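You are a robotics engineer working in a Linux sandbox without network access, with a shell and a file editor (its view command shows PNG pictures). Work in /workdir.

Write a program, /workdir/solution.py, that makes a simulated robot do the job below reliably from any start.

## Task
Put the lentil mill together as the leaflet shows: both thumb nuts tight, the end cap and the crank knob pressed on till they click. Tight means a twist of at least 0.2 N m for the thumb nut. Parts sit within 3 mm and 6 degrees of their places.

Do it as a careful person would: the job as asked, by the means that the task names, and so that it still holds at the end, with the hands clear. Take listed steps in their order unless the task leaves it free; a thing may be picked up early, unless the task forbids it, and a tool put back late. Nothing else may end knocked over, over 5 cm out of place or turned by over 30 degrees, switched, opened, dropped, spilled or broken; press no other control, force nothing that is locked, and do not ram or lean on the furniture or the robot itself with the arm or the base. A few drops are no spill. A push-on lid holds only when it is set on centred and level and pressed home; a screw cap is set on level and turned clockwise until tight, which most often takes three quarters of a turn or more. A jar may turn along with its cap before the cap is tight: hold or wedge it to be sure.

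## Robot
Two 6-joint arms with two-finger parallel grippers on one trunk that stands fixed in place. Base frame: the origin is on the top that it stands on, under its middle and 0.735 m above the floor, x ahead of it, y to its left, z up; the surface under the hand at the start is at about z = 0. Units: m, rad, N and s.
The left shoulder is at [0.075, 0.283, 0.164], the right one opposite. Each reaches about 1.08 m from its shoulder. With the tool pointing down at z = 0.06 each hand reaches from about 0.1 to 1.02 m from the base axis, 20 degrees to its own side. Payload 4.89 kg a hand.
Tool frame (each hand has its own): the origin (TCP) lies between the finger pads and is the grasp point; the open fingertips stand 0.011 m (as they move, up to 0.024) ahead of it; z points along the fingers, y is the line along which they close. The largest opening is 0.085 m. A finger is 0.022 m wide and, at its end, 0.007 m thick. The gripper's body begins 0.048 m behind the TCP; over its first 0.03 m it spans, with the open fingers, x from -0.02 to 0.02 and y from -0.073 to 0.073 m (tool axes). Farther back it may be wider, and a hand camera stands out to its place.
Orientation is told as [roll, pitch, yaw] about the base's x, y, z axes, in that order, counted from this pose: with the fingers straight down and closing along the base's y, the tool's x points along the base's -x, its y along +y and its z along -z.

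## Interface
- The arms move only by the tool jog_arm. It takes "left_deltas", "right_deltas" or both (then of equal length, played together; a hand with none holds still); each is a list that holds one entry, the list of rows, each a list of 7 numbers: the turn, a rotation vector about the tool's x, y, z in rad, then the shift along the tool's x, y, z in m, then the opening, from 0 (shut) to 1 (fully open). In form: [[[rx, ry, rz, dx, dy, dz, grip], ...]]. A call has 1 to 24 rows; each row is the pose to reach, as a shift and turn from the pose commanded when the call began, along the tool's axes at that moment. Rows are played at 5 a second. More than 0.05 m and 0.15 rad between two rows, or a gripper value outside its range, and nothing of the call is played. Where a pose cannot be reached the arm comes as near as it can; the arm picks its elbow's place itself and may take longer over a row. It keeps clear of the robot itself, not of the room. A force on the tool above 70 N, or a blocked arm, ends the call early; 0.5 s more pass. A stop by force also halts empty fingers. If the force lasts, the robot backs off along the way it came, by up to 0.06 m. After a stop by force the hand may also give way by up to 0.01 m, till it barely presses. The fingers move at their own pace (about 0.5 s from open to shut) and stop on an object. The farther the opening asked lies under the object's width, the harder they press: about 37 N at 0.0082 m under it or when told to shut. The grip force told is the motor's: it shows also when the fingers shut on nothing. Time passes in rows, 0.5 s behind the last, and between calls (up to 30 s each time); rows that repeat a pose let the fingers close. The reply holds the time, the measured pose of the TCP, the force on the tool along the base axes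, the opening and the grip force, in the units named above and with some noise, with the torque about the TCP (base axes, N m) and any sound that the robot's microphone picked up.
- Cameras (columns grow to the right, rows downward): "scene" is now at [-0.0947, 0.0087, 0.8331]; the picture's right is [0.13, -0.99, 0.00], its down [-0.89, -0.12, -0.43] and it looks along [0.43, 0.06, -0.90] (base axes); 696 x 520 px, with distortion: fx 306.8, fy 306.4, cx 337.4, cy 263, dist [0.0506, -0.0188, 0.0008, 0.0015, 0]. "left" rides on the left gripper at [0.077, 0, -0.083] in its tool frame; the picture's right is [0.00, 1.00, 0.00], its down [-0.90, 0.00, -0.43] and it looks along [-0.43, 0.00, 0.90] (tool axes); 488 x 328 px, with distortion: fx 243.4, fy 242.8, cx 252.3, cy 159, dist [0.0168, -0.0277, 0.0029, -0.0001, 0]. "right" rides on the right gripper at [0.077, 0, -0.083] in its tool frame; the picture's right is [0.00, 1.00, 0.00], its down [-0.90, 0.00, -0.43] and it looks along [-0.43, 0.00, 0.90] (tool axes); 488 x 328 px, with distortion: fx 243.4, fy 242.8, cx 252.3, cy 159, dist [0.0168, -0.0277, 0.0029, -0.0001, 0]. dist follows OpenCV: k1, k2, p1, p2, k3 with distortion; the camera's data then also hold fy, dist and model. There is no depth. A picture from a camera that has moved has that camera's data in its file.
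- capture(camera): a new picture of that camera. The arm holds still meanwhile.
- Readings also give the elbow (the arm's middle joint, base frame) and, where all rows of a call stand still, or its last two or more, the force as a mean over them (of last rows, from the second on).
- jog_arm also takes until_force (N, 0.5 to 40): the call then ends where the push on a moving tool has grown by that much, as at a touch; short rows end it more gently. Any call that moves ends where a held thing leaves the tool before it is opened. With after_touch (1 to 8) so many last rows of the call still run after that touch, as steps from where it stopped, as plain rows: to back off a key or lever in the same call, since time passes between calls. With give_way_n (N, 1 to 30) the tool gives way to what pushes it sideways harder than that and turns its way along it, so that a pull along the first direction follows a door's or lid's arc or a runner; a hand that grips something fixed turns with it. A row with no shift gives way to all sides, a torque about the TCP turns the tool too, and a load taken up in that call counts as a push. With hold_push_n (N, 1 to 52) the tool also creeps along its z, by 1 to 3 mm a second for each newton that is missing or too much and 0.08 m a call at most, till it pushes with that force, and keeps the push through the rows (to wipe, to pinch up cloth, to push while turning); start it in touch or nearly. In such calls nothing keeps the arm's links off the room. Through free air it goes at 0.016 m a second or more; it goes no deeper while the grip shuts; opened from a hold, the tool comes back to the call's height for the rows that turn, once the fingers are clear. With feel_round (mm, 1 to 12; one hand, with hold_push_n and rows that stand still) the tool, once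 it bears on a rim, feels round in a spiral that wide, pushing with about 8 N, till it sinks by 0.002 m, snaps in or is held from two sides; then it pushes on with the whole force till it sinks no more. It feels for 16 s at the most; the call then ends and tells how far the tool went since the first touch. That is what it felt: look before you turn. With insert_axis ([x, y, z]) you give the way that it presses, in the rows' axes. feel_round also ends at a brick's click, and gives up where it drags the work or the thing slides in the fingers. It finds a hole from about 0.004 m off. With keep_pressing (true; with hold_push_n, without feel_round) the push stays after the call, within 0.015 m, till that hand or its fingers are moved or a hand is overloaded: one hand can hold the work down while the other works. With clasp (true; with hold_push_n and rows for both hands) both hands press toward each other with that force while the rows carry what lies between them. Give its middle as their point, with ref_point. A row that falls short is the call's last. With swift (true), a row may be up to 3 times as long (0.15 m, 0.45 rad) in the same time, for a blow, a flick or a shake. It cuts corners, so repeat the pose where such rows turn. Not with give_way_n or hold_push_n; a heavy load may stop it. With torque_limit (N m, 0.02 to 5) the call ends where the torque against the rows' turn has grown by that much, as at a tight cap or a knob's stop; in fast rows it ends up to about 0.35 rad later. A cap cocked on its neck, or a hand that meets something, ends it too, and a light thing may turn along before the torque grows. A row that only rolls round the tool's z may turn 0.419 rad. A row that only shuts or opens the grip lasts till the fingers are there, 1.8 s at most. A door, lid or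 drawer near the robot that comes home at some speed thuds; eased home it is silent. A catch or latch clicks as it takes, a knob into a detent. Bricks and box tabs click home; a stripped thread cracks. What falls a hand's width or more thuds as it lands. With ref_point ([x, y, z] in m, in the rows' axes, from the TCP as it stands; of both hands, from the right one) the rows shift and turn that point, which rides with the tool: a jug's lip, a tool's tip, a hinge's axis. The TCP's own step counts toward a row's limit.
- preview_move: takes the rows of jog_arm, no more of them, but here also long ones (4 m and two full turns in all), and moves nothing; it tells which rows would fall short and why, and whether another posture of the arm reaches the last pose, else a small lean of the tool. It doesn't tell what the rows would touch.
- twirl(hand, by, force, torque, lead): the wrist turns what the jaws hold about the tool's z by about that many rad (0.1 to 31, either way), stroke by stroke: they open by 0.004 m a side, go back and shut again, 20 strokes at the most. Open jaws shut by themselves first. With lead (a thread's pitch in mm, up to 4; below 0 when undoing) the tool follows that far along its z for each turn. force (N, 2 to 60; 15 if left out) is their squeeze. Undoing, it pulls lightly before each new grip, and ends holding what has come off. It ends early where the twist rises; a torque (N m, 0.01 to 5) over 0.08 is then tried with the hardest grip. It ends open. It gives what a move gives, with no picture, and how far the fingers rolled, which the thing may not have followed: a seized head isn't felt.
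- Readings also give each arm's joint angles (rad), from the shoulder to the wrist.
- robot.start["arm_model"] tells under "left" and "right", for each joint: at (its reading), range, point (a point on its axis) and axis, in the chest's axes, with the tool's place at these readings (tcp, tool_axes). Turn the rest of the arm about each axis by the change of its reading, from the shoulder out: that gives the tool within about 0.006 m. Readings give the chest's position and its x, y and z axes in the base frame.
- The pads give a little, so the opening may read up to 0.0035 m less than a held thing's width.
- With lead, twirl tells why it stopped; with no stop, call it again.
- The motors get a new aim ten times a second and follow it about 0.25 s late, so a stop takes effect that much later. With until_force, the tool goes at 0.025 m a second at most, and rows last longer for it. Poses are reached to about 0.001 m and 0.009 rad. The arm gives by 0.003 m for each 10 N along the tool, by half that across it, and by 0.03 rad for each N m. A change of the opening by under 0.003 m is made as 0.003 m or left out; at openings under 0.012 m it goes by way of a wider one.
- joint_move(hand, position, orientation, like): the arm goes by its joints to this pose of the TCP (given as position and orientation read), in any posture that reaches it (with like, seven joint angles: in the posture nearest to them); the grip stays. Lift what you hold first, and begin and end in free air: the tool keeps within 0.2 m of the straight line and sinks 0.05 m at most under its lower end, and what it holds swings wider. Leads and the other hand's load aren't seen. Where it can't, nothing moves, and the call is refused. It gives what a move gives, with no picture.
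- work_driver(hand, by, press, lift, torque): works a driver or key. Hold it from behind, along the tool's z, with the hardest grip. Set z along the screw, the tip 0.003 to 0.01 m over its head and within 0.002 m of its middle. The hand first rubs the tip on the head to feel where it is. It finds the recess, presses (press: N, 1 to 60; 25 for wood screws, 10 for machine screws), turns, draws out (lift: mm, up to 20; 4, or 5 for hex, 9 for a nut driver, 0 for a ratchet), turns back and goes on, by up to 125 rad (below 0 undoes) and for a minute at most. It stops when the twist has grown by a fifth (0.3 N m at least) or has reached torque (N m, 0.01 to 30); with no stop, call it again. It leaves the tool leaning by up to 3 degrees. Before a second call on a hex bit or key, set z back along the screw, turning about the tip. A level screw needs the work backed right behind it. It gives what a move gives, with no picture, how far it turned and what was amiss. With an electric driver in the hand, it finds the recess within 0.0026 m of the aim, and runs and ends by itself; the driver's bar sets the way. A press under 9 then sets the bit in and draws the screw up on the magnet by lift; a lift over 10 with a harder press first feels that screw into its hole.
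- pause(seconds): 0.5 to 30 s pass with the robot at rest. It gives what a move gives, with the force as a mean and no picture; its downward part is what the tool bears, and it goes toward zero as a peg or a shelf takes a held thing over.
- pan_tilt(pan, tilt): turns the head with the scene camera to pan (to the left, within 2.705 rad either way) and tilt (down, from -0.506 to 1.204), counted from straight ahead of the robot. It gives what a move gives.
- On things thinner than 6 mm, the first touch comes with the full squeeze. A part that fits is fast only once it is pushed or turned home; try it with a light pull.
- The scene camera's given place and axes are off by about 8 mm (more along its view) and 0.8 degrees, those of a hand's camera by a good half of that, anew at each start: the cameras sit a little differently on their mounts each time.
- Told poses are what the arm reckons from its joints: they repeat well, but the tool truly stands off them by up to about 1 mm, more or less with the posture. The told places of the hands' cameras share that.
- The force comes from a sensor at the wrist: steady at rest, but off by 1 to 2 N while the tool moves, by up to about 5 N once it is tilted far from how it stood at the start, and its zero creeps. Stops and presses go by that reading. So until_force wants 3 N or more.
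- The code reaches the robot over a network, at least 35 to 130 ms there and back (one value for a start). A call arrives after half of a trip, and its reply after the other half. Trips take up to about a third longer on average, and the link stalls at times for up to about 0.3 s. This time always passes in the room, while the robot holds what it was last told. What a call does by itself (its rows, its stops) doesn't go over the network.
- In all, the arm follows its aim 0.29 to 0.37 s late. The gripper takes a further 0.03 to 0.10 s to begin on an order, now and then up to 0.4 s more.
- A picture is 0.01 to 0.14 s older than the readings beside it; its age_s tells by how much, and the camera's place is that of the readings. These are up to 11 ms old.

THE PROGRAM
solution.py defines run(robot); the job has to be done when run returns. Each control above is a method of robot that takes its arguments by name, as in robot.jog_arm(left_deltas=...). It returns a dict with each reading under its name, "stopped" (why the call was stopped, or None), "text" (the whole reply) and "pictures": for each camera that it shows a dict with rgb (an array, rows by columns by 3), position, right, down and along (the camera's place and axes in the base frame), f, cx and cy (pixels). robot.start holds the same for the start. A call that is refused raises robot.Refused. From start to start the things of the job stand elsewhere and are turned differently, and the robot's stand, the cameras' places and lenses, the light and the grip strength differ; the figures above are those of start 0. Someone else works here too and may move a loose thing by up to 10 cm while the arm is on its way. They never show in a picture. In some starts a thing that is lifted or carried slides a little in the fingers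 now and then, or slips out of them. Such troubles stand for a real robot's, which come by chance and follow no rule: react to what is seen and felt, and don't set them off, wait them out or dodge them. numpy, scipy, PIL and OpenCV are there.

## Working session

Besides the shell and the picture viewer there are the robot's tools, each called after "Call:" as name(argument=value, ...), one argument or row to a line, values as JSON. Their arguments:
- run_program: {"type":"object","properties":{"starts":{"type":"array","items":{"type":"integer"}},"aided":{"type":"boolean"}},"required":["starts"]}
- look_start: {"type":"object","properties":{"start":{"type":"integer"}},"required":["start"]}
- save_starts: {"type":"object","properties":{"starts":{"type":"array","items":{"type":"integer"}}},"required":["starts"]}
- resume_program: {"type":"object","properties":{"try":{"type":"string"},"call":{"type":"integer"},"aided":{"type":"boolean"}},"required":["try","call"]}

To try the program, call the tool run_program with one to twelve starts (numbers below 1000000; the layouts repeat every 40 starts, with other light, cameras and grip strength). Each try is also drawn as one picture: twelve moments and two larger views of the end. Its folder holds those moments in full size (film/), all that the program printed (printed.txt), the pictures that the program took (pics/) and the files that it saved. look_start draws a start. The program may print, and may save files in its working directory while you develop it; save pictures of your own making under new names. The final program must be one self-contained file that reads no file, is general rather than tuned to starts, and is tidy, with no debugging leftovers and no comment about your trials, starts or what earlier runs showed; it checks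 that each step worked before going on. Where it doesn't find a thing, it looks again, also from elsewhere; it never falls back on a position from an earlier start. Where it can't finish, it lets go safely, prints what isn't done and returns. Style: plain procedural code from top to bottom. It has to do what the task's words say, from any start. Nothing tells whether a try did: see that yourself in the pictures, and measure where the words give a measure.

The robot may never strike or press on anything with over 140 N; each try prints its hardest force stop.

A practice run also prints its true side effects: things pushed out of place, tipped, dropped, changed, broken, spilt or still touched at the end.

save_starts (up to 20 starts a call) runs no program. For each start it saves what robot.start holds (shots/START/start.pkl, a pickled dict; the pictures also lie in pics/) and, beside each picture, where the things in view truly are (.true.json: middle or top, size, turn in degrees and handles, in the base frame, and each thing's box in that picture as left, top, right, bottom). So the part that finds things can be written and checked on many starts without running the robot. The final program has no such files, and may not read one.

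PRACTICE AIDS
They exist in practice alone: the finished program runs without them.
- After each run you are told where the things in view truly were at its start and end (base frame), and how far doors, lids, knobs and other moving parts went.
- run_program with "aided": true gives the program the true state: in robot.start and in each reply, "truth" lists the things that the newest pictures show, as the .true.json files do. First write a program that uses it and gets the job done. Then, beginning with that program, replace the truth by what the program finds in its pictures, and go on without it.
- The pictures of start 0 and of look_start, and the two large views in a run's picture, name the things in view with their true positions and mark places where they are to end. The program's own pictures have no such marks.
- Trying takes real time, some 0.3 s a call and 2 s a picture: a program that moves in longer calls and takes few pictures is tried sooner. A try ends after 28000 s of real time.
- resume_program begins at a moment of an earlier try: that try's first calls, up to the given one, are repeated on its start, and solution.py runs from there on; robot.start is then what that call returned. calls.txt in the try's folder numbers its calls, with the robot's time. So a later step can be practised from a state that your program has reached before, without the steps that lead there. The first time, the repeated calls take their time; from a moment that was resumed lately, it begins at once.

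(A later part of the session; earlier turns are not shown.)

View /workdir/pics/a.png

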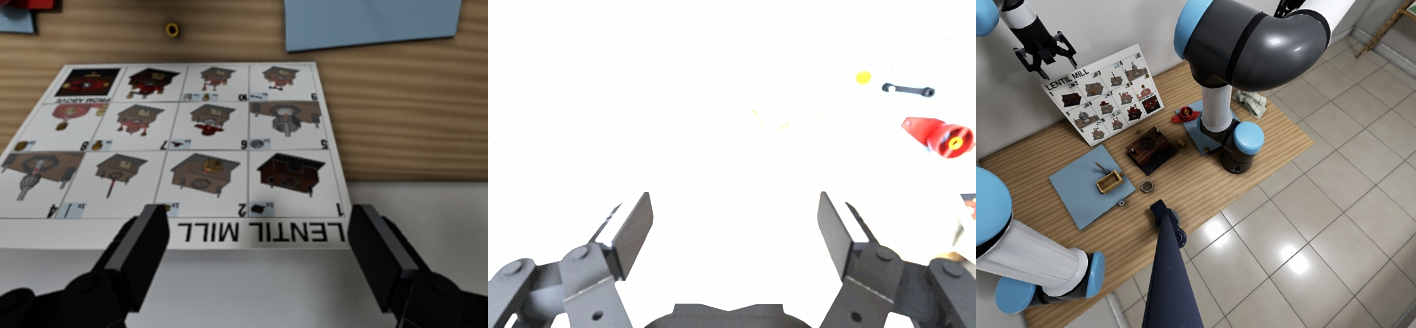

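```bash
cd /workdir && wc -l dev/*.py && ls tools
```

```text
   102 dev/00_head.py
    92 dev/10_solid.py
    90 dev/11_models.py
     9 dev/12_rest.py
   126 dev/20_arm.py
   108 dev/25_world.py
   195 dev/30_move.py
   243 dev/40_see.py
   183 dev/42_search.py
    93 dev/45_look.py
   140 dev/46_find.py
   114 dev/47_survey.py
   116 dev/50_grasp.py
   168 dev/60_handle.py
   432 dev/70_steps.py
    49 dev/base.py
    19 dev/ex1.py
    28 dev/ex2.py
    21 dev/ex3.py
    10 dev/kin0.py
    55 dev/x_data.py
    34 dev/x_lib.py
    44 dev/x_m0.py
    69 dev/x_m1.py
    24 dev/x_m2.py
     9 dev/x_m3.py
    44 dev/x_m4.py
    29 dev/x_m5.py
    33 dev/x_m6.py
    40 dev/x_m7.py
    14 dev/x_m8.py
    21 dev/x_prev.py
    13 dev/x_res.py
    18 dev/x_run.py
     2 dev/x_s.py
    47 dev/x_survey.py
  2834 total
build.sh
cal.py
closeups.py
cmp.py
det.py
digest.py
dims.py
ed.py
fake.py
fitbody.py
fitbody2.py
fitparts.py
geo.py
mont.py
mounts.pkl
mounts2.pkl
off.py
plan.py
pushes.py
see.py
short.pkl
t1.py
t10.py
t11.py
t12.py
t13.py
t14.py
t15.py
t16.py
t17.py
t18.py
t19.py
t2.py
t20.py
t21.py
t22.py
t23.py
t24.py
t3.py
t4.py
t5.py
t6.py
t7.py
t8.py
t9.py
tab.py
tab2.py
truth.py
two.sh
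worlds.pkl
```

```bash
cd /workdir && cat dev/00_head.py dev/20_arm.py dev/25_world.py
```

```text
"""Assembles the lentil mill: drawer, spindle, cone, ring, hopper, nuts, sleeve, crank, knob, cap.

Every part is described by a small solid model. The models are matched to the hand cameras'
pictures to find the parts, and they serve as obstacles when grasps and routes are chosen.
Lengths are in metres unless a name or a comment says mm; a pose is a 4 x 4 matrix.
"""
import functools
import itertools
import math
from types import SimpleNamespace

import cv2
import numpy as np
from scipy import ndimage
from scipy.spatial import ConvexHull
from scipy.spatial.transform import Rotation

MM = 0.001
HANDS = ("left", "right")

# What the program knows while it runs.
now = SimpleNamespace()


class Failed(Exception):
    """A step did not work."""


def whim(count):
    """Small random costs that make a step go another way each time that it is tried again."""
    return now.chance.uniform(0, 0.25 * now.attempt, count)


# ---------------------------------------------------------------------------------------------
# Poses
# ---------------------------------------------------------------------------------------------

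def shift(x=0.0, y=0.0, z=0.0):
    pose = np.eye(4)
    pose[:3, 3] = x, y, z
    return pose


def turn(axis, angle):
    """The turn about "x", "y" or "z"; an array of angles gives an array of poses."""
    angle = np.asarray(angle, float)
    i, j = {"x": (1, 2), "y": (2, 0), "z": (0, 1)}[axis]
    pose = np.broadcast_to(np.eye(4), angle.shape + (4, 4)).copy()
    pose[..., i, i] = pose[..., j, j] = np.cos(angle)
    pose[..., j, i] = np.sin(angle)
    pose[..., i, j] = -np.sin(angle)
    return pose


def nudge(step):
    """The pose of a step: a rotation vector and then a shift."""
    pose = shift(*step[3:6])
    pose[:3, :3] = Rotation.from_rotvec(step[:3]).as_matrix()
    return pose


def inverse(pose):
    return np.linalg.inv(pose)


def step_between(start, end):
    """The turn and the shift from one pose to another, in the axes of the first."""
    change = inverse(start) @ end
    return np.r_[Rotation.from_matrix(change[:3, :3]).as_rotvec(), change[:3, 3]]


def apply(pose, points):
    return np.asarray(points) @ pose[:3, :3].T + pose[:3, 3]


def unit(vectors):
    return vectors / (np.linalg.norm(vectors, axis=-1, keepdims=True) + 1e-12)


def wrap(angle, period=2 * math.pi):
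    return (angle + period / 2) % period - period / 2


def heading(pose):
    return math.atan2(pose[1, 0], pose[0, 0])


def lean(pose):
    """The angle between a pose's z and the vertical."""
    return math.acos(min(1.0, max(-1.0, pose[2, 2])))


def straight(start, end, spacing=0.01):
    """Poses along the straight way from start to end, both included."""
    step = step_between(start, end)
    count = max(1, math.ceil(max(np.linalg.norm(step[3:]), 0.2 * np.linalg.norm(step[:3])) / spacing))
    return np.array([start @ nudge(step * k / count) for k in range(count + 1)])


DOWN = turn("y", math.pi)


# ---------------------------------------------------------------------------------------------
# The arms: kinematics and clearance. The left arm is the mirror image of the right one.
# ---------------------------------------------------------------------------------------------

SHOULDER = np.array([0.06, -0.42, 0.164])
UPPER_ARM, FOREARM, WRIST, SIDE_STEP, HAND_LENGTH = 0.425, 0.392, 0.1, 0.134, 0.242
JOINT_LOW = np.array([-2.0, -1.5, 0.35, -1.0, 0.25, -2.95])
JOINT_HIGH = np.array([2.0, 1.8, 2.84, 4.6, 2.85, 2.95])
PARKED = np.array([[0.3, -0.15, 0.8, 0.85, 2.15, 0.0], [0.2, 0.0, 0.6, 0.8, 2.15, 0.0]])
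MIRROR = np.diag([1.0, -1.0, 1.0, 1.0])
FULL_OPENING = 0.085


def mirrored(hand, poses):
    return MIRROR @ poses @ MIRROR if hand == "left" else poses


def link_frames(hand, joints):
    """The frames of turret, upper arm, forearm, wrist and tool for rows of joint angles."""
    turret = shift(*SHOULDER) @ turn("z", joints[:, 0])
    upper = turret @ turn("y", joints[:, 1])
    fore = upper @ shift(z=UPPER_ARM) @ turn("y", joints[:, 2])
    wrist = fore @ shift(0, SIDE_STEP, FOREARM) @ turn("y", -joints[:, 3])
    tool = (wrist @ shift(x=WRIST) @ turn("x", math.pi / 2 - joints[:, 4]) @ DOWN
            @ turn("z", joints[:, 5]) @ shift(z=HAND_LENGTH))
    return [mirrored(hand, frame) for frame in (turret, upper, fore, wrist, tool)]


def joints_for(hand, poses):
    """Joint angles (elbow up, wrist unflipped) for tool poses, and which of them are in range."""
    poses = mirrored(hand, poses)
    centre = poses[:, :3, 3] - HAND_LENGTH * poses[:, :3, 2] - SHOULDER
    radius = np.maximum(np.hypot(centre[:, 0], centre[:, 1]), 1e-6)
    pan = np.arctan2(centre[:, 1], centre[:, 0]) - np.arcsin(np.minimum(1, SIDE_STEP / radius))
    local = turn("z", -pan) @ poses @ DOWN
    pitch = np.arctan2(local[:, 0, 2], local[:, 2, 2])
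    sway = np.arcsin(np.clip(-local[:, 1, 2], -1, 1))
    spin = -np.arctan2(local[:, 1, 0], local[:, 1, 1])
    out = np.sqrt(np.maximum(radius ** 2 - SIDE_STEP ** 2, 0)) - WRIST * np.cos(pitch)
    up = centre[:, 2] + WRIST * np.sin(pitch)
    bend = (out ** 2 + up ** 2 - UPPER_ARM ** 2 - FOREARM ** 2) / (2 * UPPER_ARM * FOREARM)
    elbow = np.arccos(np.clip(bend, -1, 1))
    lift = np.arctan2(out, up) - np.arctan2(FOREARM * np.sin(elbow), UPPER_ARM + FOREARM * np.cos(elbow))
    joints = np.stack([pan, lift, elbow, lift + elbow - pitch, math.pi / 2 - sway, spin], axis=1)
    fits = (radius > SIDE_STEP + 0.02) & np.all((joints > JOINT_LOW) & (joints < JOINT_HIGH), axis=1)
    return joints, fits


def beads(start, end, radius, count):
    """A row of spheres (x, y, z, radius), given in mm."""
    return np.c_[np.linspace(start, end, count), np.full(count, radius)] * MM


# Spheres round the turret, the upper arm, the forearm, the wrist and the last joint.
LINK_SPHERES = [
    np.vstack([beads((0, 0, -140), (0, 0, -140), 78, 1), beads((0, 0, -90), (0, 0, 25), 66, 4),
               beads((0, 60, 0), (0, 160, 0), 68, 3)]),
    np.vstack([beads((0, 138, 70), (0, 138, 360), 58, 7), beads((0, 155, 425), (0, 0, 425), 68, 4)]),
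    np.vstack([beads((0, 7, 70), (0, 7, 340), 46, 8), beads((0, -20, 392), (0, 60, 392), 46, 3)]),
    beads((-25, 0, 0), (50, 0, 0), 46, 3),
    beads((0, 0, -265), (0, 0, -165), 45, 4),
]
MAST_SPHERES = np.vstack([beads((0, 0, 30), (0, 0, 30), 58, 1), beads((65, 0, 95), (-70, 0, 95), 42, 4),
                          beads((5, 0, 130), (-110, 0, 800), 34, 20), beads((-110, 0, 830), (-110, 0, 830), 90, 1)])


def fingertip(opening):
    """How far the fingertips stand ahead of the tool's origin at this opening."""
    swing = 0.0377 - (FULL_OPENING - opening) / 2
    return math.sqrt(0.0572 ** 2 - swing ** 2) - 0.0325


@functools.lru_cache(maxsize=64)
def hand_spheres(opening):
    """Spheres round the gripper and its camera, in the tool's frame."""
    pad, tip = opening / 2 / MM, fingertip(opening) / MM
    shut = 1 - opening / FULL_OPENING
    finger = [beads((x, pad + 3.5, tip - 3.5), (x, pad + 3.5, tip - 31), 3.6, 5) for x in (-7.5, 0, 7.5)]
    finger += [beads((-11, pad + y, tip), (11, pad + y, tip), 0, 2) for y in (0, 7)]
    finger += [beads((x, pad + 8, tip - 12), (x, pad + 8, tip - 36), 6.5, 3) for x in (-5, 5)]
    finger += [beads((x, pad + 10, tip - 50), (x, 16, -64), 11, 4) for x in (-8, 8)]
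    finger += [beads((0, pad + 22, tip - 52), (0, 58 - 6 * shut, -82 + 20 * shut), 12, 4)]
    finger = np.vstack(finger)
    body = [beads((0, -18, -68), (0, 18, -68), 21, 3), beads((0, -24, -92), (0, 24, -92), 22, 2),
            beads((0, 0, -128), (0, 0, -128), 42, 1), beads((24, -12, -110), (24, 12, -110), 16, 2),
            beads((-42, -8, -100), (-42, 8, -100), 22, 2), beads((80, -9, -98), (80, 9, -98), 19, 2),
            beads((45, 0, -118), (62, 0, -108), 11, 2)]
    return np.vstack([finger, finger * [1, -1, 1, 1], *body])


def placed(frames, spheres):
    """The spheres as they lie for each of the frames."""
    centres = spheres[:, :3] @ frames[:, :3, :3].transpose(0, 2, 1) + frames[:, None, :3, 3]
    return np.concatenate([centres, np.broadcast_to(spheres[:, 3:], centres.shape[:2] + (1,))], axis=2)


def arm_spheres(hand, joints):
    side = [1, -1 if hand == "left" else 1, 1, 1]
    return [placed(frame, spheres * side) for frame, spheres in zip(link_frames(hand, joints), LINK_SPHERES)]


def sphere_gap(first, second):
    """The least gap between two sets of spheres, for each row of the first."""
    a, b = first[..., :3], second[..., :3]
    square = (a * a).sum(-1)[:, :, None] + (b * b).sum(-1)[:, None, :] - 2 * a @ b.transpose(0, 2, 1)
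    return (np.sqrt(np.maximum(square, 0)) - first[:, :, None, 3] - second[:, None, :, 3]).min(axis=(1, 2))


def robot_gap(hand, joints, poses):
    """How far the arm stays from itself, from the mast and from the other arm."""
    turret, upper, fore, wrist, last = arm_spheres(hand, joints)
    gripper = placed(poses, hand_spheres(FULL_OPENING)[COARSE_HAND])
    far_end = np.concatenate([wrist, last, gripper], axis=1)
    other = other_hand(hand)
    others = [*arm_spheres(other, joint_angles(other)[None]),
              placed(tool_pose(other)[None], hand_spheres(FULL_OPENING)[COARSE_HAND])]
    moving = np.concatenate([upper, fore, far_end], axis=1)
    return np.min([sphere_gap(far_end, np.concatenate([turret, upper], axis=1)) - 0.019,
                   sphere_gap(gripper, fore) - 0.018,
                   sphere_gap(moving, MAST_SPHERES[None]),
                   sphere_gap(moving, np.concatenate(others, axis=1)) - 0.02], axis=0)


COARSE_HAND = hand_spheres(FULL_OPENING)[:, 3] > 0.005


# ---------------------------------------------------------------------------------------------
# Clearance from the room and from the things on the table
# ---------------------------------------------------------------------------------------------

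TABLE_WIDTH, BACK_WALL, BOARD_TOP = 1.38, 0.76, 0.01


def bound_gap(points, half, is_round):
    """The distance of points from a box or an upright cylinder that is centred on the origin."""
    if is_round:
        outside = np.stack([np.hypot(points[..., 0], points[..., 1]) - half[0], np.abs(points[..., 2]) - half[2]], -1)
    else:
        outside = np.abs(points) - half
    return np.linalg.norm(np.maximum(outside, 0), axis=-1) + np.minimum(outside.max(axis=-1), 0)


def thing_gap(spheres, name, pose):
    """The least gap between each row of spheres and one thing, told exactly up to 5 cm."""
    shape = model_of(name)
    points = apply(inverse(pose), spheres[..., :3])
    near = np.linalg.norm(points - shape.middle, axis=-1) - spheres[..., 3] < shape.radius + 0.05
    gap = np.full(near.shape, 0.05)
    if near.any():
        points, radii = points[near], spheres[..., 3][near]
        gaps = []
        for bound, planes in zip(shape.bounds, np.split(shape.planes, shape.plane_starts[1:])):
            rough = bound_gap(points - bound[0], *bound[1:]) - radii
            close = rough < (0.05 if len(planes) < 9 else 0.006)
            exact = (points[close] @ planes[:, :3].T + planes[:, 3]).max(axis=1) - radii[close]
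            rough[close] = np.maximum(rough[close], exact)
            gaps.append(rough)
        gap[near] = np.min(gaps, axis=0)
    return gap.min(axis=1)


def room_gap(spheres, skip=()):
    """The least gap between each row of spheres and the table, the walls and the things."""
    x, y, z, radius = np.moveaxis(spheres, -1, 0)
    walls = np.minimum(BACK_WALL - x, max(0.53, now.table_middle + TABLE_WIDTH / 2 + 0.01) - y)
    gaps = [(np.minimum(z, walls) - radius).min(axis=1, initial=0.05)]
    low, high = (spheres[..., :3] - spheres[..., 3:]).min(axis=(0, 1)), (spheres[..., :3] + spheres[..., 3:]).max(axis=(0, 1))
    for name, pose in now.things.items():
        corners = apply(pose, model_of(name).corners)
        if name not in skip and np.maximum(corners.min(axis=0) - high, low - corners.max(axis=0)).max() < 0.05:
            gaps.append(thing_gap(spheres, name, pose))
    if not now.surveyed:
        gaps.append(thing_gap(spheres, "clutter", np.eye(4)))
    return np.min(gaps, axis=0)


def things_at(points, depth):
    """The names of the things in which one of the points lies deeper than depth."""
    spheres = np.c_[points, np.zeros(len(points))][None]
    return [name for name, pose in now.things.items() if thing_gap(spheres, name, pose)[0] < -depth]


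def off_edge(board, points):
    """How far points lie outside the edge of a board, seen from above."""
    return (np.abs(apply(inverse(now.things[board]), points)) - model_of(board).bounds[0][1])[:, :2].max(axis=1)


def boards():
    return [name for name in now.things if kind_of(name) == "board"]


def hovering(name, pose):
    """How far a part at this pose is above the table or a board; near a board's edge either will do."""
    corners = apply(pose, model_of(name).corners)
    outside = np.min([off_edge(board, corners) for board in boards()], axis=0)
    least, most = ((corners[:, 2] - BOARD_TOP * (outside < margin)).min() for margin in (0.004, -0.004))
    return min(max(0.0, least), most)


def load_spheres(name):
    """Points all over a part, as spheres without a radius."""
    shape = model_of(name)
    points = shape.points[::max(1, len(shape.points) // 120)]
    return np.c_[points, np.zeros(len(points))]


def arm_gap(hand, poses, skip=()):
    """How much room the arm behind the gripper has to spare at each pose; -1 if out of reach."""
    joints, fits = joints_for(hand, poses)
    gap = np.full(len(poses), -1.0)
    if fits.any():
        links = np.concatenate(arm_spheres(hand, joints[fits])[1:], axis=1)
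        gap[fits] = np.minimum(robot_gap(hand, joints[fits], poses[fits]), room_gap(links, skip) - 0.015)
    return gap


def hand_gap(poses, opening, skip=()):
    return room_gap(placed(poses, hand_spheres(opening)), skip)


def gaps_at(hand, poses):
    """For each pose, the least gap of the hand with its load, and the room that the arm has to spare."""
    load = now.load[hand]
    skip = [load.name] if load else []
    gap = hand_gap(poses, load.width if load else now.opening[hand], skip)
    if load:
        gap = np.minimum(gap, room_gap(placed(poses @ load.in_hand, load_spheres(load.name)), skip))
    return np.c_[gap, arm_gap(hand, poses, skip)]


def is_free(hand, pose, gap=0.012):
    return (gaps_at(hand, pose[None]) > [gap, 0.002]).all()
```

```bash
cd /workdir && cat dev/30_move.py dev/50_grasp.py
```

```text
# ---------------------------------------------------------------------------------------------
# Moving
# ---------------------------------------------------------------------------------------------

def other_hand(hand):
    return "left" if hand == "right" else "right"


def tool_pose(hand):
    pose = shift(*now.reading[hand + "_position"])
    pose[:3, :3] = Rotation.from_euler("xyz", now.reading[hand + "_orientation"]).as_matrix()
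    return pose @ DOWN


def joint_angles(hand):
    return np.delete(now.reading[hand + "_joint angles"], 2)


def record(reply):
    now.reading.update(reply)
    now.heard += str(reply.get("heard") or "")
    for hand, load in now.load.items():
        if load:
            now.things[load.name] = tool_pose(hand) @ load.in_hand
    return reply


def force_on(hand):
    return np.array(now.reading[hand + "_force"])


def deltas(hand, steps):
    return {hand + "_deltas": [[[*map(float, step), now.opening[hand] / FULL_OPENING] for step in steps]]}


def play(hand, steps, **options):
    """Plays steps from the commanded pose, kept in now.aim; tells whether an asked limit ended them."""
    stopped = record(now.robot.jog_arm(**deltas(hand, steps), **options))["stopped"]
    now.aim[hand] = tool_pose(hand) if stopped else now.aim[hand] @ nudge(steps[-1])
    now.parked.discard(hand)
    if stopped and not (options and any(word in stopped for word in ("asked", "torque", "twist"))):
        raise Failed(f"the {hand} arm stopped: {stopped}")
    return bool(stopped)


def jog(hand, poses, **options):
    return play(hand, [step_between(now.aim[hand], pose) for pose in poses], **options)


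def set_grip(hand, opening):
    now.opening[hand] = opening
    jog(hand, [now.aim[hand]])


def feel_to(hand, goal, force, pace=0.002):
    """Goes straight towards a pose, by pace a row, and tells whether a push stopped the hand."""
    path = straight(now.aim[hand], goal, pace)[1:]
    return any(jog(hand, part, until_force=force) for part in np.array_split(path, math.ceil(len(path) / 24)))


def follow(hand, path, speed=1.0):
    """Moves along a finely spaced path, starting and stopping softly."""
    steps = np.array([step_between(a, b) for a, b in zip(path, path[1:])])
    joint_steps = np.abs(np.diff(joints_for(hand, path)[0], axis=0)).max(axis=1)
    cost = np.max([np.linalg.norm(steps[:, 3:], axis=1) / 0.04, np.linalg.norm(steps[:, :3], axis=1) / 0.12,
                   np.minimum(joint_steps, 0.3) / 0.2], axis=0) / speed
    clock = np.r_[0, np.cumsum(cost + 1e-9)]
    legs = math.ceil(clock[-1] / 19)
    for leg in range(legs):
        span = clock[-1] / legs
        count = math.ceil(span) + 2
        pace = np.minimum(1, np.minimum(np.arange(1, count + 1), np.arange(count, 0, -1)) / 2.0)
        moments = span * (leg + np.cumsum(pace) / pace.sum())
        where = np.interp(moments, clock, np.arange(len(clock)))
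        whole = np.minimum(where.astype(int), len(steps) - 1)
        poses = [path[k] @ nudge(steps[k] * share) for k, share in zip(whole, where - whole)]
        jog(hand, poses + poses[-1:])
    for _ in range(2):
        error = step_between(now.aim[hand], tool_pose(hand))
        if np.linalg.norm(error[3:]) < 0.008:
            now.aim[hand] = now.aim[hand] @ nudge(0.3 * error)
            return
        log("late", error * 1000, force_on(hand), joint_angles(hand))
        record(now.robot.pause(seconds=0.5))
    now.aim[hand] = tool_pose(hand)
    raise Failed(f"the {hand} arm fell short")


def go_straight(hand, goal, speed=1.0):
    follow(hand, straight(now.aim[hand], goal), speed)


def by_joints(hand, start, end):
    """The tool's poses while all joints run evenly from one pose to the other."""
    first, last = joints_for(hand, np.array([start, end]))[0]
    count = max(1, math.ceil(np.abs(last - first).max() / 0.035))
    return link_frames(hand, np.linspace(first, last, count + 1))[-1]


def raised(pose, height):
    return shift(z=max(0.0, height - pose[2, 3])) @ pose


def routes(hand, start, goal):
    """Ways from start to goal, the plain ones first."""
    yield straight(start, goal)
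    yield by_joints(hand, start, goal)
    for back in (0.0, 0.04):
        leave, arrive = start @ shift(z=-back), goal @ shift(z=-back)
        for height in (0.08, 0.13, 0.18, 0.23, 0.28, 0.34):
            up, over = raised(leave, height), raised(arrive, height)
            for middle in (by_joints(hand, up, over), straight(up, over)):
                yield np.concatenate([straight(start, leave), straight(leave, up), middle,
                                      straight(over, arrive), straight(arrive, goal)])
    chance = np.random.default_rng(0)
    for _ in range(120):
        leave, arrive = [raised(pose @ shift(z=-chance.uniform(0, 0.08)), chance.uniform(0.03, 0.3))
                         for pose in (start, goal)]
        joints = joints_for(hand, np.array([leave, arrive]))[0]
        mix = chance.uniform(0, 1, 6)
        via = link_frames(hand, (mix * joints[0] + (1 - mix) * joints[1] + chance.normal(0, 0.3, 6))[None])[-1][0]
        via = raised(via, 0.15)
        yield np.concatenate([straight(start, leave), by_joints(hand, leave, via), by_joints(hand, via, arrive),
                              straight(arrive, goal)])


def is_clear(hand, path, ends, room):
    """Whether a path leaves the hand this much room; near its ends it need only be as clear as they are."""
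    joints, fits = joints_for(hand, path)
    steps = np.abs(np.diff(joints, axis=0)).max(axis=1)
    way = np.r_[0, np.cumsum(steps)][:, None]
    if not fits[way[:, 0] > 0.15].all() or steps.max() > 0.3:
        return False
    need = np.minimum(ends[0] + 0.08 * np.maximum(0, way - 0.1), ends[1] + 0.08 * np.maximum(0, way[-1] - way - 0.1))
    path, need = path[fits], np.minimum(need - 0.002, [room, room / 2 - 0.001])[fits]
    return all((gaps_at(hand, path[k::5]) >= need[k::5]).all() for k in (0, 2, 4, 1, 3) if k < len(path))


def robot_agrees(hand, path):
    """Whether the robot's own guard lets the arm follow a path."""
    steps = [np.zeros(6)]
    for pose in path[np.linspace(0, len(path) - 1, 25)[1:].round().astype(int)]:
        step = step_between(now.aim[hand], pose)
        if np.linalg.norm(step[:3] - steps[-1][:3]) > math.pi:
            step[:3] -= 2 * math.pi * unit(step[:3])
        steps.append(step)
    try:
        return "fall short" not in now.robot.preview_move(**deltas(hand, steps[1:]))["text"]
    except now.robot.Refused:
        return False


def way_to(hand, goal, rooms=(0.018, 0.007, 0.002)):
    """A path to the pose that touches nothing, with as much room as can be had, or None."""
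    start = tool_pose(hand)
    ends = gaps_at(hand, np.array([start, goal]))
    ends[0, 1] = max(ends[0, 1], -0.03)
    if ends[1].min() < 0:
        return None
    clear = (path for room in rooms for path in routes(hand, start, goal) if is_clear(hand, path, ends, room))
    doubtful = []
    for path in itertools.islice(clear, 6):
        if arm_gap(hand, path).min() > 0.015 or robot_agrees(hand, path):
            return path
        doubtful.append(path)
    return max(doubtful, key=lambda path: arm_gap(hand, path).mean(), default=None)


def travel(hand, *goals):
    """Takes the hand to the first of the poses to which there is a clear way."""
    for goal in goals:
        if (path := way_to(hand, goal)) is not None:
            return follow(hand, path, 0.8 if now.load[hand] else 1.0)
    raise Failed(f"there is no clear way for the {hand} arm")


def park(hand):
    """Raises an arm high above its shoulder, where it hides nothing and is in nobody's way."""
    if hand not in now.parked:
        travel(hand, *link_frames(hand, PARKED)[-1])
        now.parked.add(hand)


def clear_hands():
    for hand in sorted(HANDS, key=lambda hand: -abs(tool_pose(hand)[1, 3])):
        park(hand)


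def hands_for(point):
    """Gives the hands in turn, each once the other is out of its way: the nearer one first, but for every third try."""
    for hand in HANDS if (point[1] > now.table_middle / 2) != (now.attempt % 3 == 2) else HANDS[::-1]:
        park(other_hand(hand))
        yield hand


# ---------------------------------------------------------------------------------------------
# Choosing grasps
# ---------------------------------------------------------------------------------------------

APPROACH = 0.045
LIFTS = [shift(z=0.012), shift(z=0.04)]


def jaw_opening(width):
    return min(FULL_OPENING, width + 0.014)


@functools.cache
def grasps_of(kind):
    """All ways to hold a kind of part: the tool's poses in its frame, the widths, and costs.

    The cost grows as the pads cover less of the part's sides.
    """
    grasps = []
    for number, spot in enumerate(MODELS[kind].grips):
        u, v = np.meshgrid(*(np.linspace(-half, half, 15) for half in spot.half))
        touches = np.c_[u.ravel(), np.zeros(u.size), v.ravel()]
        tip = fingertip(spot.width)
        spheres = [hand_spheres(spot.width), hand_spheres(jaw_opening(spot.width))]
        for tilt, depth, aside in itertools.product(spot.tilts, (-2, -0.5, 1, 2.5, 4, 6, 9, 13), (-7, -3.5, 0, 3.5, 7)):
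            local = turn("y", math.radians(tilt)) @ DOWN @ shift(x=aside * MM, z=depth * MM - tip)
            on_pad = apply(inverse(local), touches)
            on_pad = on_pad[(np.abs(on_pad[:, 0]) < 0.0095) & (on_pad[:, 2] < tip - 0.0005) & (on_pad[:, 2] > tip - 0.03)]
            reach = 3.5 * np.linalg.norm(on_pad.std(axis=0)) if len(on_pad) > 1 else 0
            if reach < 0.004:
                continue
            tools = spot.frames @ local
            free = np.min([thing_gap(placed(tools @ shift(x=x, z=-back), spheres[back > 0]), kind, np.eye(4))
                           for x, back in ((-0.002, 0), (0.002, 0), (0, 0.001), (0, 0.015))], axis=0) > -0.0008
            cost = 0.012 / min(reach, 0.016) + abs(on_pad[:, 0].mean()) / 0.015 + number
            grasps += [(tool, spot.width, cost) for tool in tools[free]]
    return tuple(map(np.array, zip(*grasps)))


def clearance_cost(hand, name, poses, width, moves):
    """What it costs to close or open the hand at these poses; infinite where it does not fit.

    The empty hand comes and goes along its own axis; with the part it makes the moves.
    """
    cost, keep, least = np.full(len(poses), np.inf), np.arange(len(poses)), np.full(len(poses), 0.004)
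    stations = [(np.eye(4), back, jaw_opening(width)) for back in (0, 0.015, APPROACH)]
    for move, back, opening in [(np.eye(4), 0, width), *stations, *[(move, 0, width) for move in moves]]:
        if len(keep):
            trial = move @ poses[keep] @ shift(z=-back)
            least = np.minimum(least, hand_gap(trial, opening, [name]))
            good = least > 0.0012
            if back == APPROACH or opening == width:
                spare = arm_gap(hand, trial[good], [name])
                least[good] = np.minimum(least[good], 0.0006 + spare / 4)
                good[good] = spare > 0.003
            keep, least = keep[good], least[good]
    cost[keep] = 0.001 / least - 0.25
    return cost


def posture_cost(hand, poses, width):
    """Low for a tool that points down with the wrist in mid range; infinite if it is in the table."""
    cost, spheres = np.full(len(poses), np.inf), hand_spheres(width)
    keep = np.flatnonzero(poses[:, 2, 2] < 0.1)
    for outer in (spheres[spheres[:, 3] == 0], spheres[spheres[:, 3] > 0.005]):
        keep = keep[(poses[keep, 2, :3] @ outer[:, :3].T + poses[keep, 2, 3:] - outer[:, 3]).min(axis=1) > 0.0012]
    joints, fits = joints_for(hand, poses[keep])
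    cost[keep] = 0.5 * (1 + poses[keep, 2, 2]) + 0.08 * joints[:, 5] ** 2 + 0.3 * (joints[:, 4] - math.pi / 2) ** 2
    cost[keep[~fits]] = np.inf
    return cost


def best_stance(hand, name, poses, tools, widths, moves):
    """For each grasp, the least that it costs at any of these poses of the part, and that pose."""
    least, which = np.full(len(tools), np.inf), np.zeros(len(tools), int)
    for width in np.unique(widths):
        alike_wide = np.flatnonzero(widths == width)
        for some in np.array_split(alike_wide, math.ceil(len(alike_wide) / 250)):
            rough = np.array([posture_cost(hand, pose @ tools[some], width) for pose in poses])
            for row, cost in zip(np.argsort(rough, axis=0), np.sort(rough, axis=0)):
                hopeful = cost < least[some] - 0.1
                if not hopeful.any():
                    break
                numbers, row = some[hopeful], row[hopeful]
                cost = cost[hopeful] + clearance_cost(hand, name, poses[row] @ tools[numbers], width, moves)
                better = cost < least[numbers]
                least[numbers[better]], which[numbers[better]] = cost[better], row[better]
    return least, poses[which]


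def holds_on(hand, name, pose):
    """Those grasps by which a hand can take a part up from a pose, the best ones first."""
    tools, widths, costs = grasps_of(kind_of(name))
    cost, stances = best_stance(hand, name, alike(name, pose), tools, widths, LIFTS)
    cost += costs + 2 * whim(len(cost))
    order = np.argsort(cost)[:np.isfinite(cost).sum()]
    return inverse(pose) @ stances[order] @ tools[order], widths[order], cost[order]


def choose_grasp(hand, name, holds, goals, moves):
    """The best of the holds that takes a part to one of the goals, with that goal; or None.

    The moves are changes of pose, in the base frame, that the part must be free to make from its goal.
    """
    best = None
    for first in range(0, len(holds[0]) if len(goals) else 0, 100):
        tools, widths, costs = (column[first:first + 100] for column in holds)
        if best and best.cost < costs[0] + 0.2:
            break
        cost, stances = best_stance(hand, name, goals, tools, widths, moves)
        k = (cost + costs).argmin()
        if cost[k] + costs[k] < (best.cost if best else np.inf):
            best = SimpleNamespace(hand=hand, tool=tools[k], width=widths[k], cost=cost[k] + costs[k], goal=stances[k])
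    return best
```

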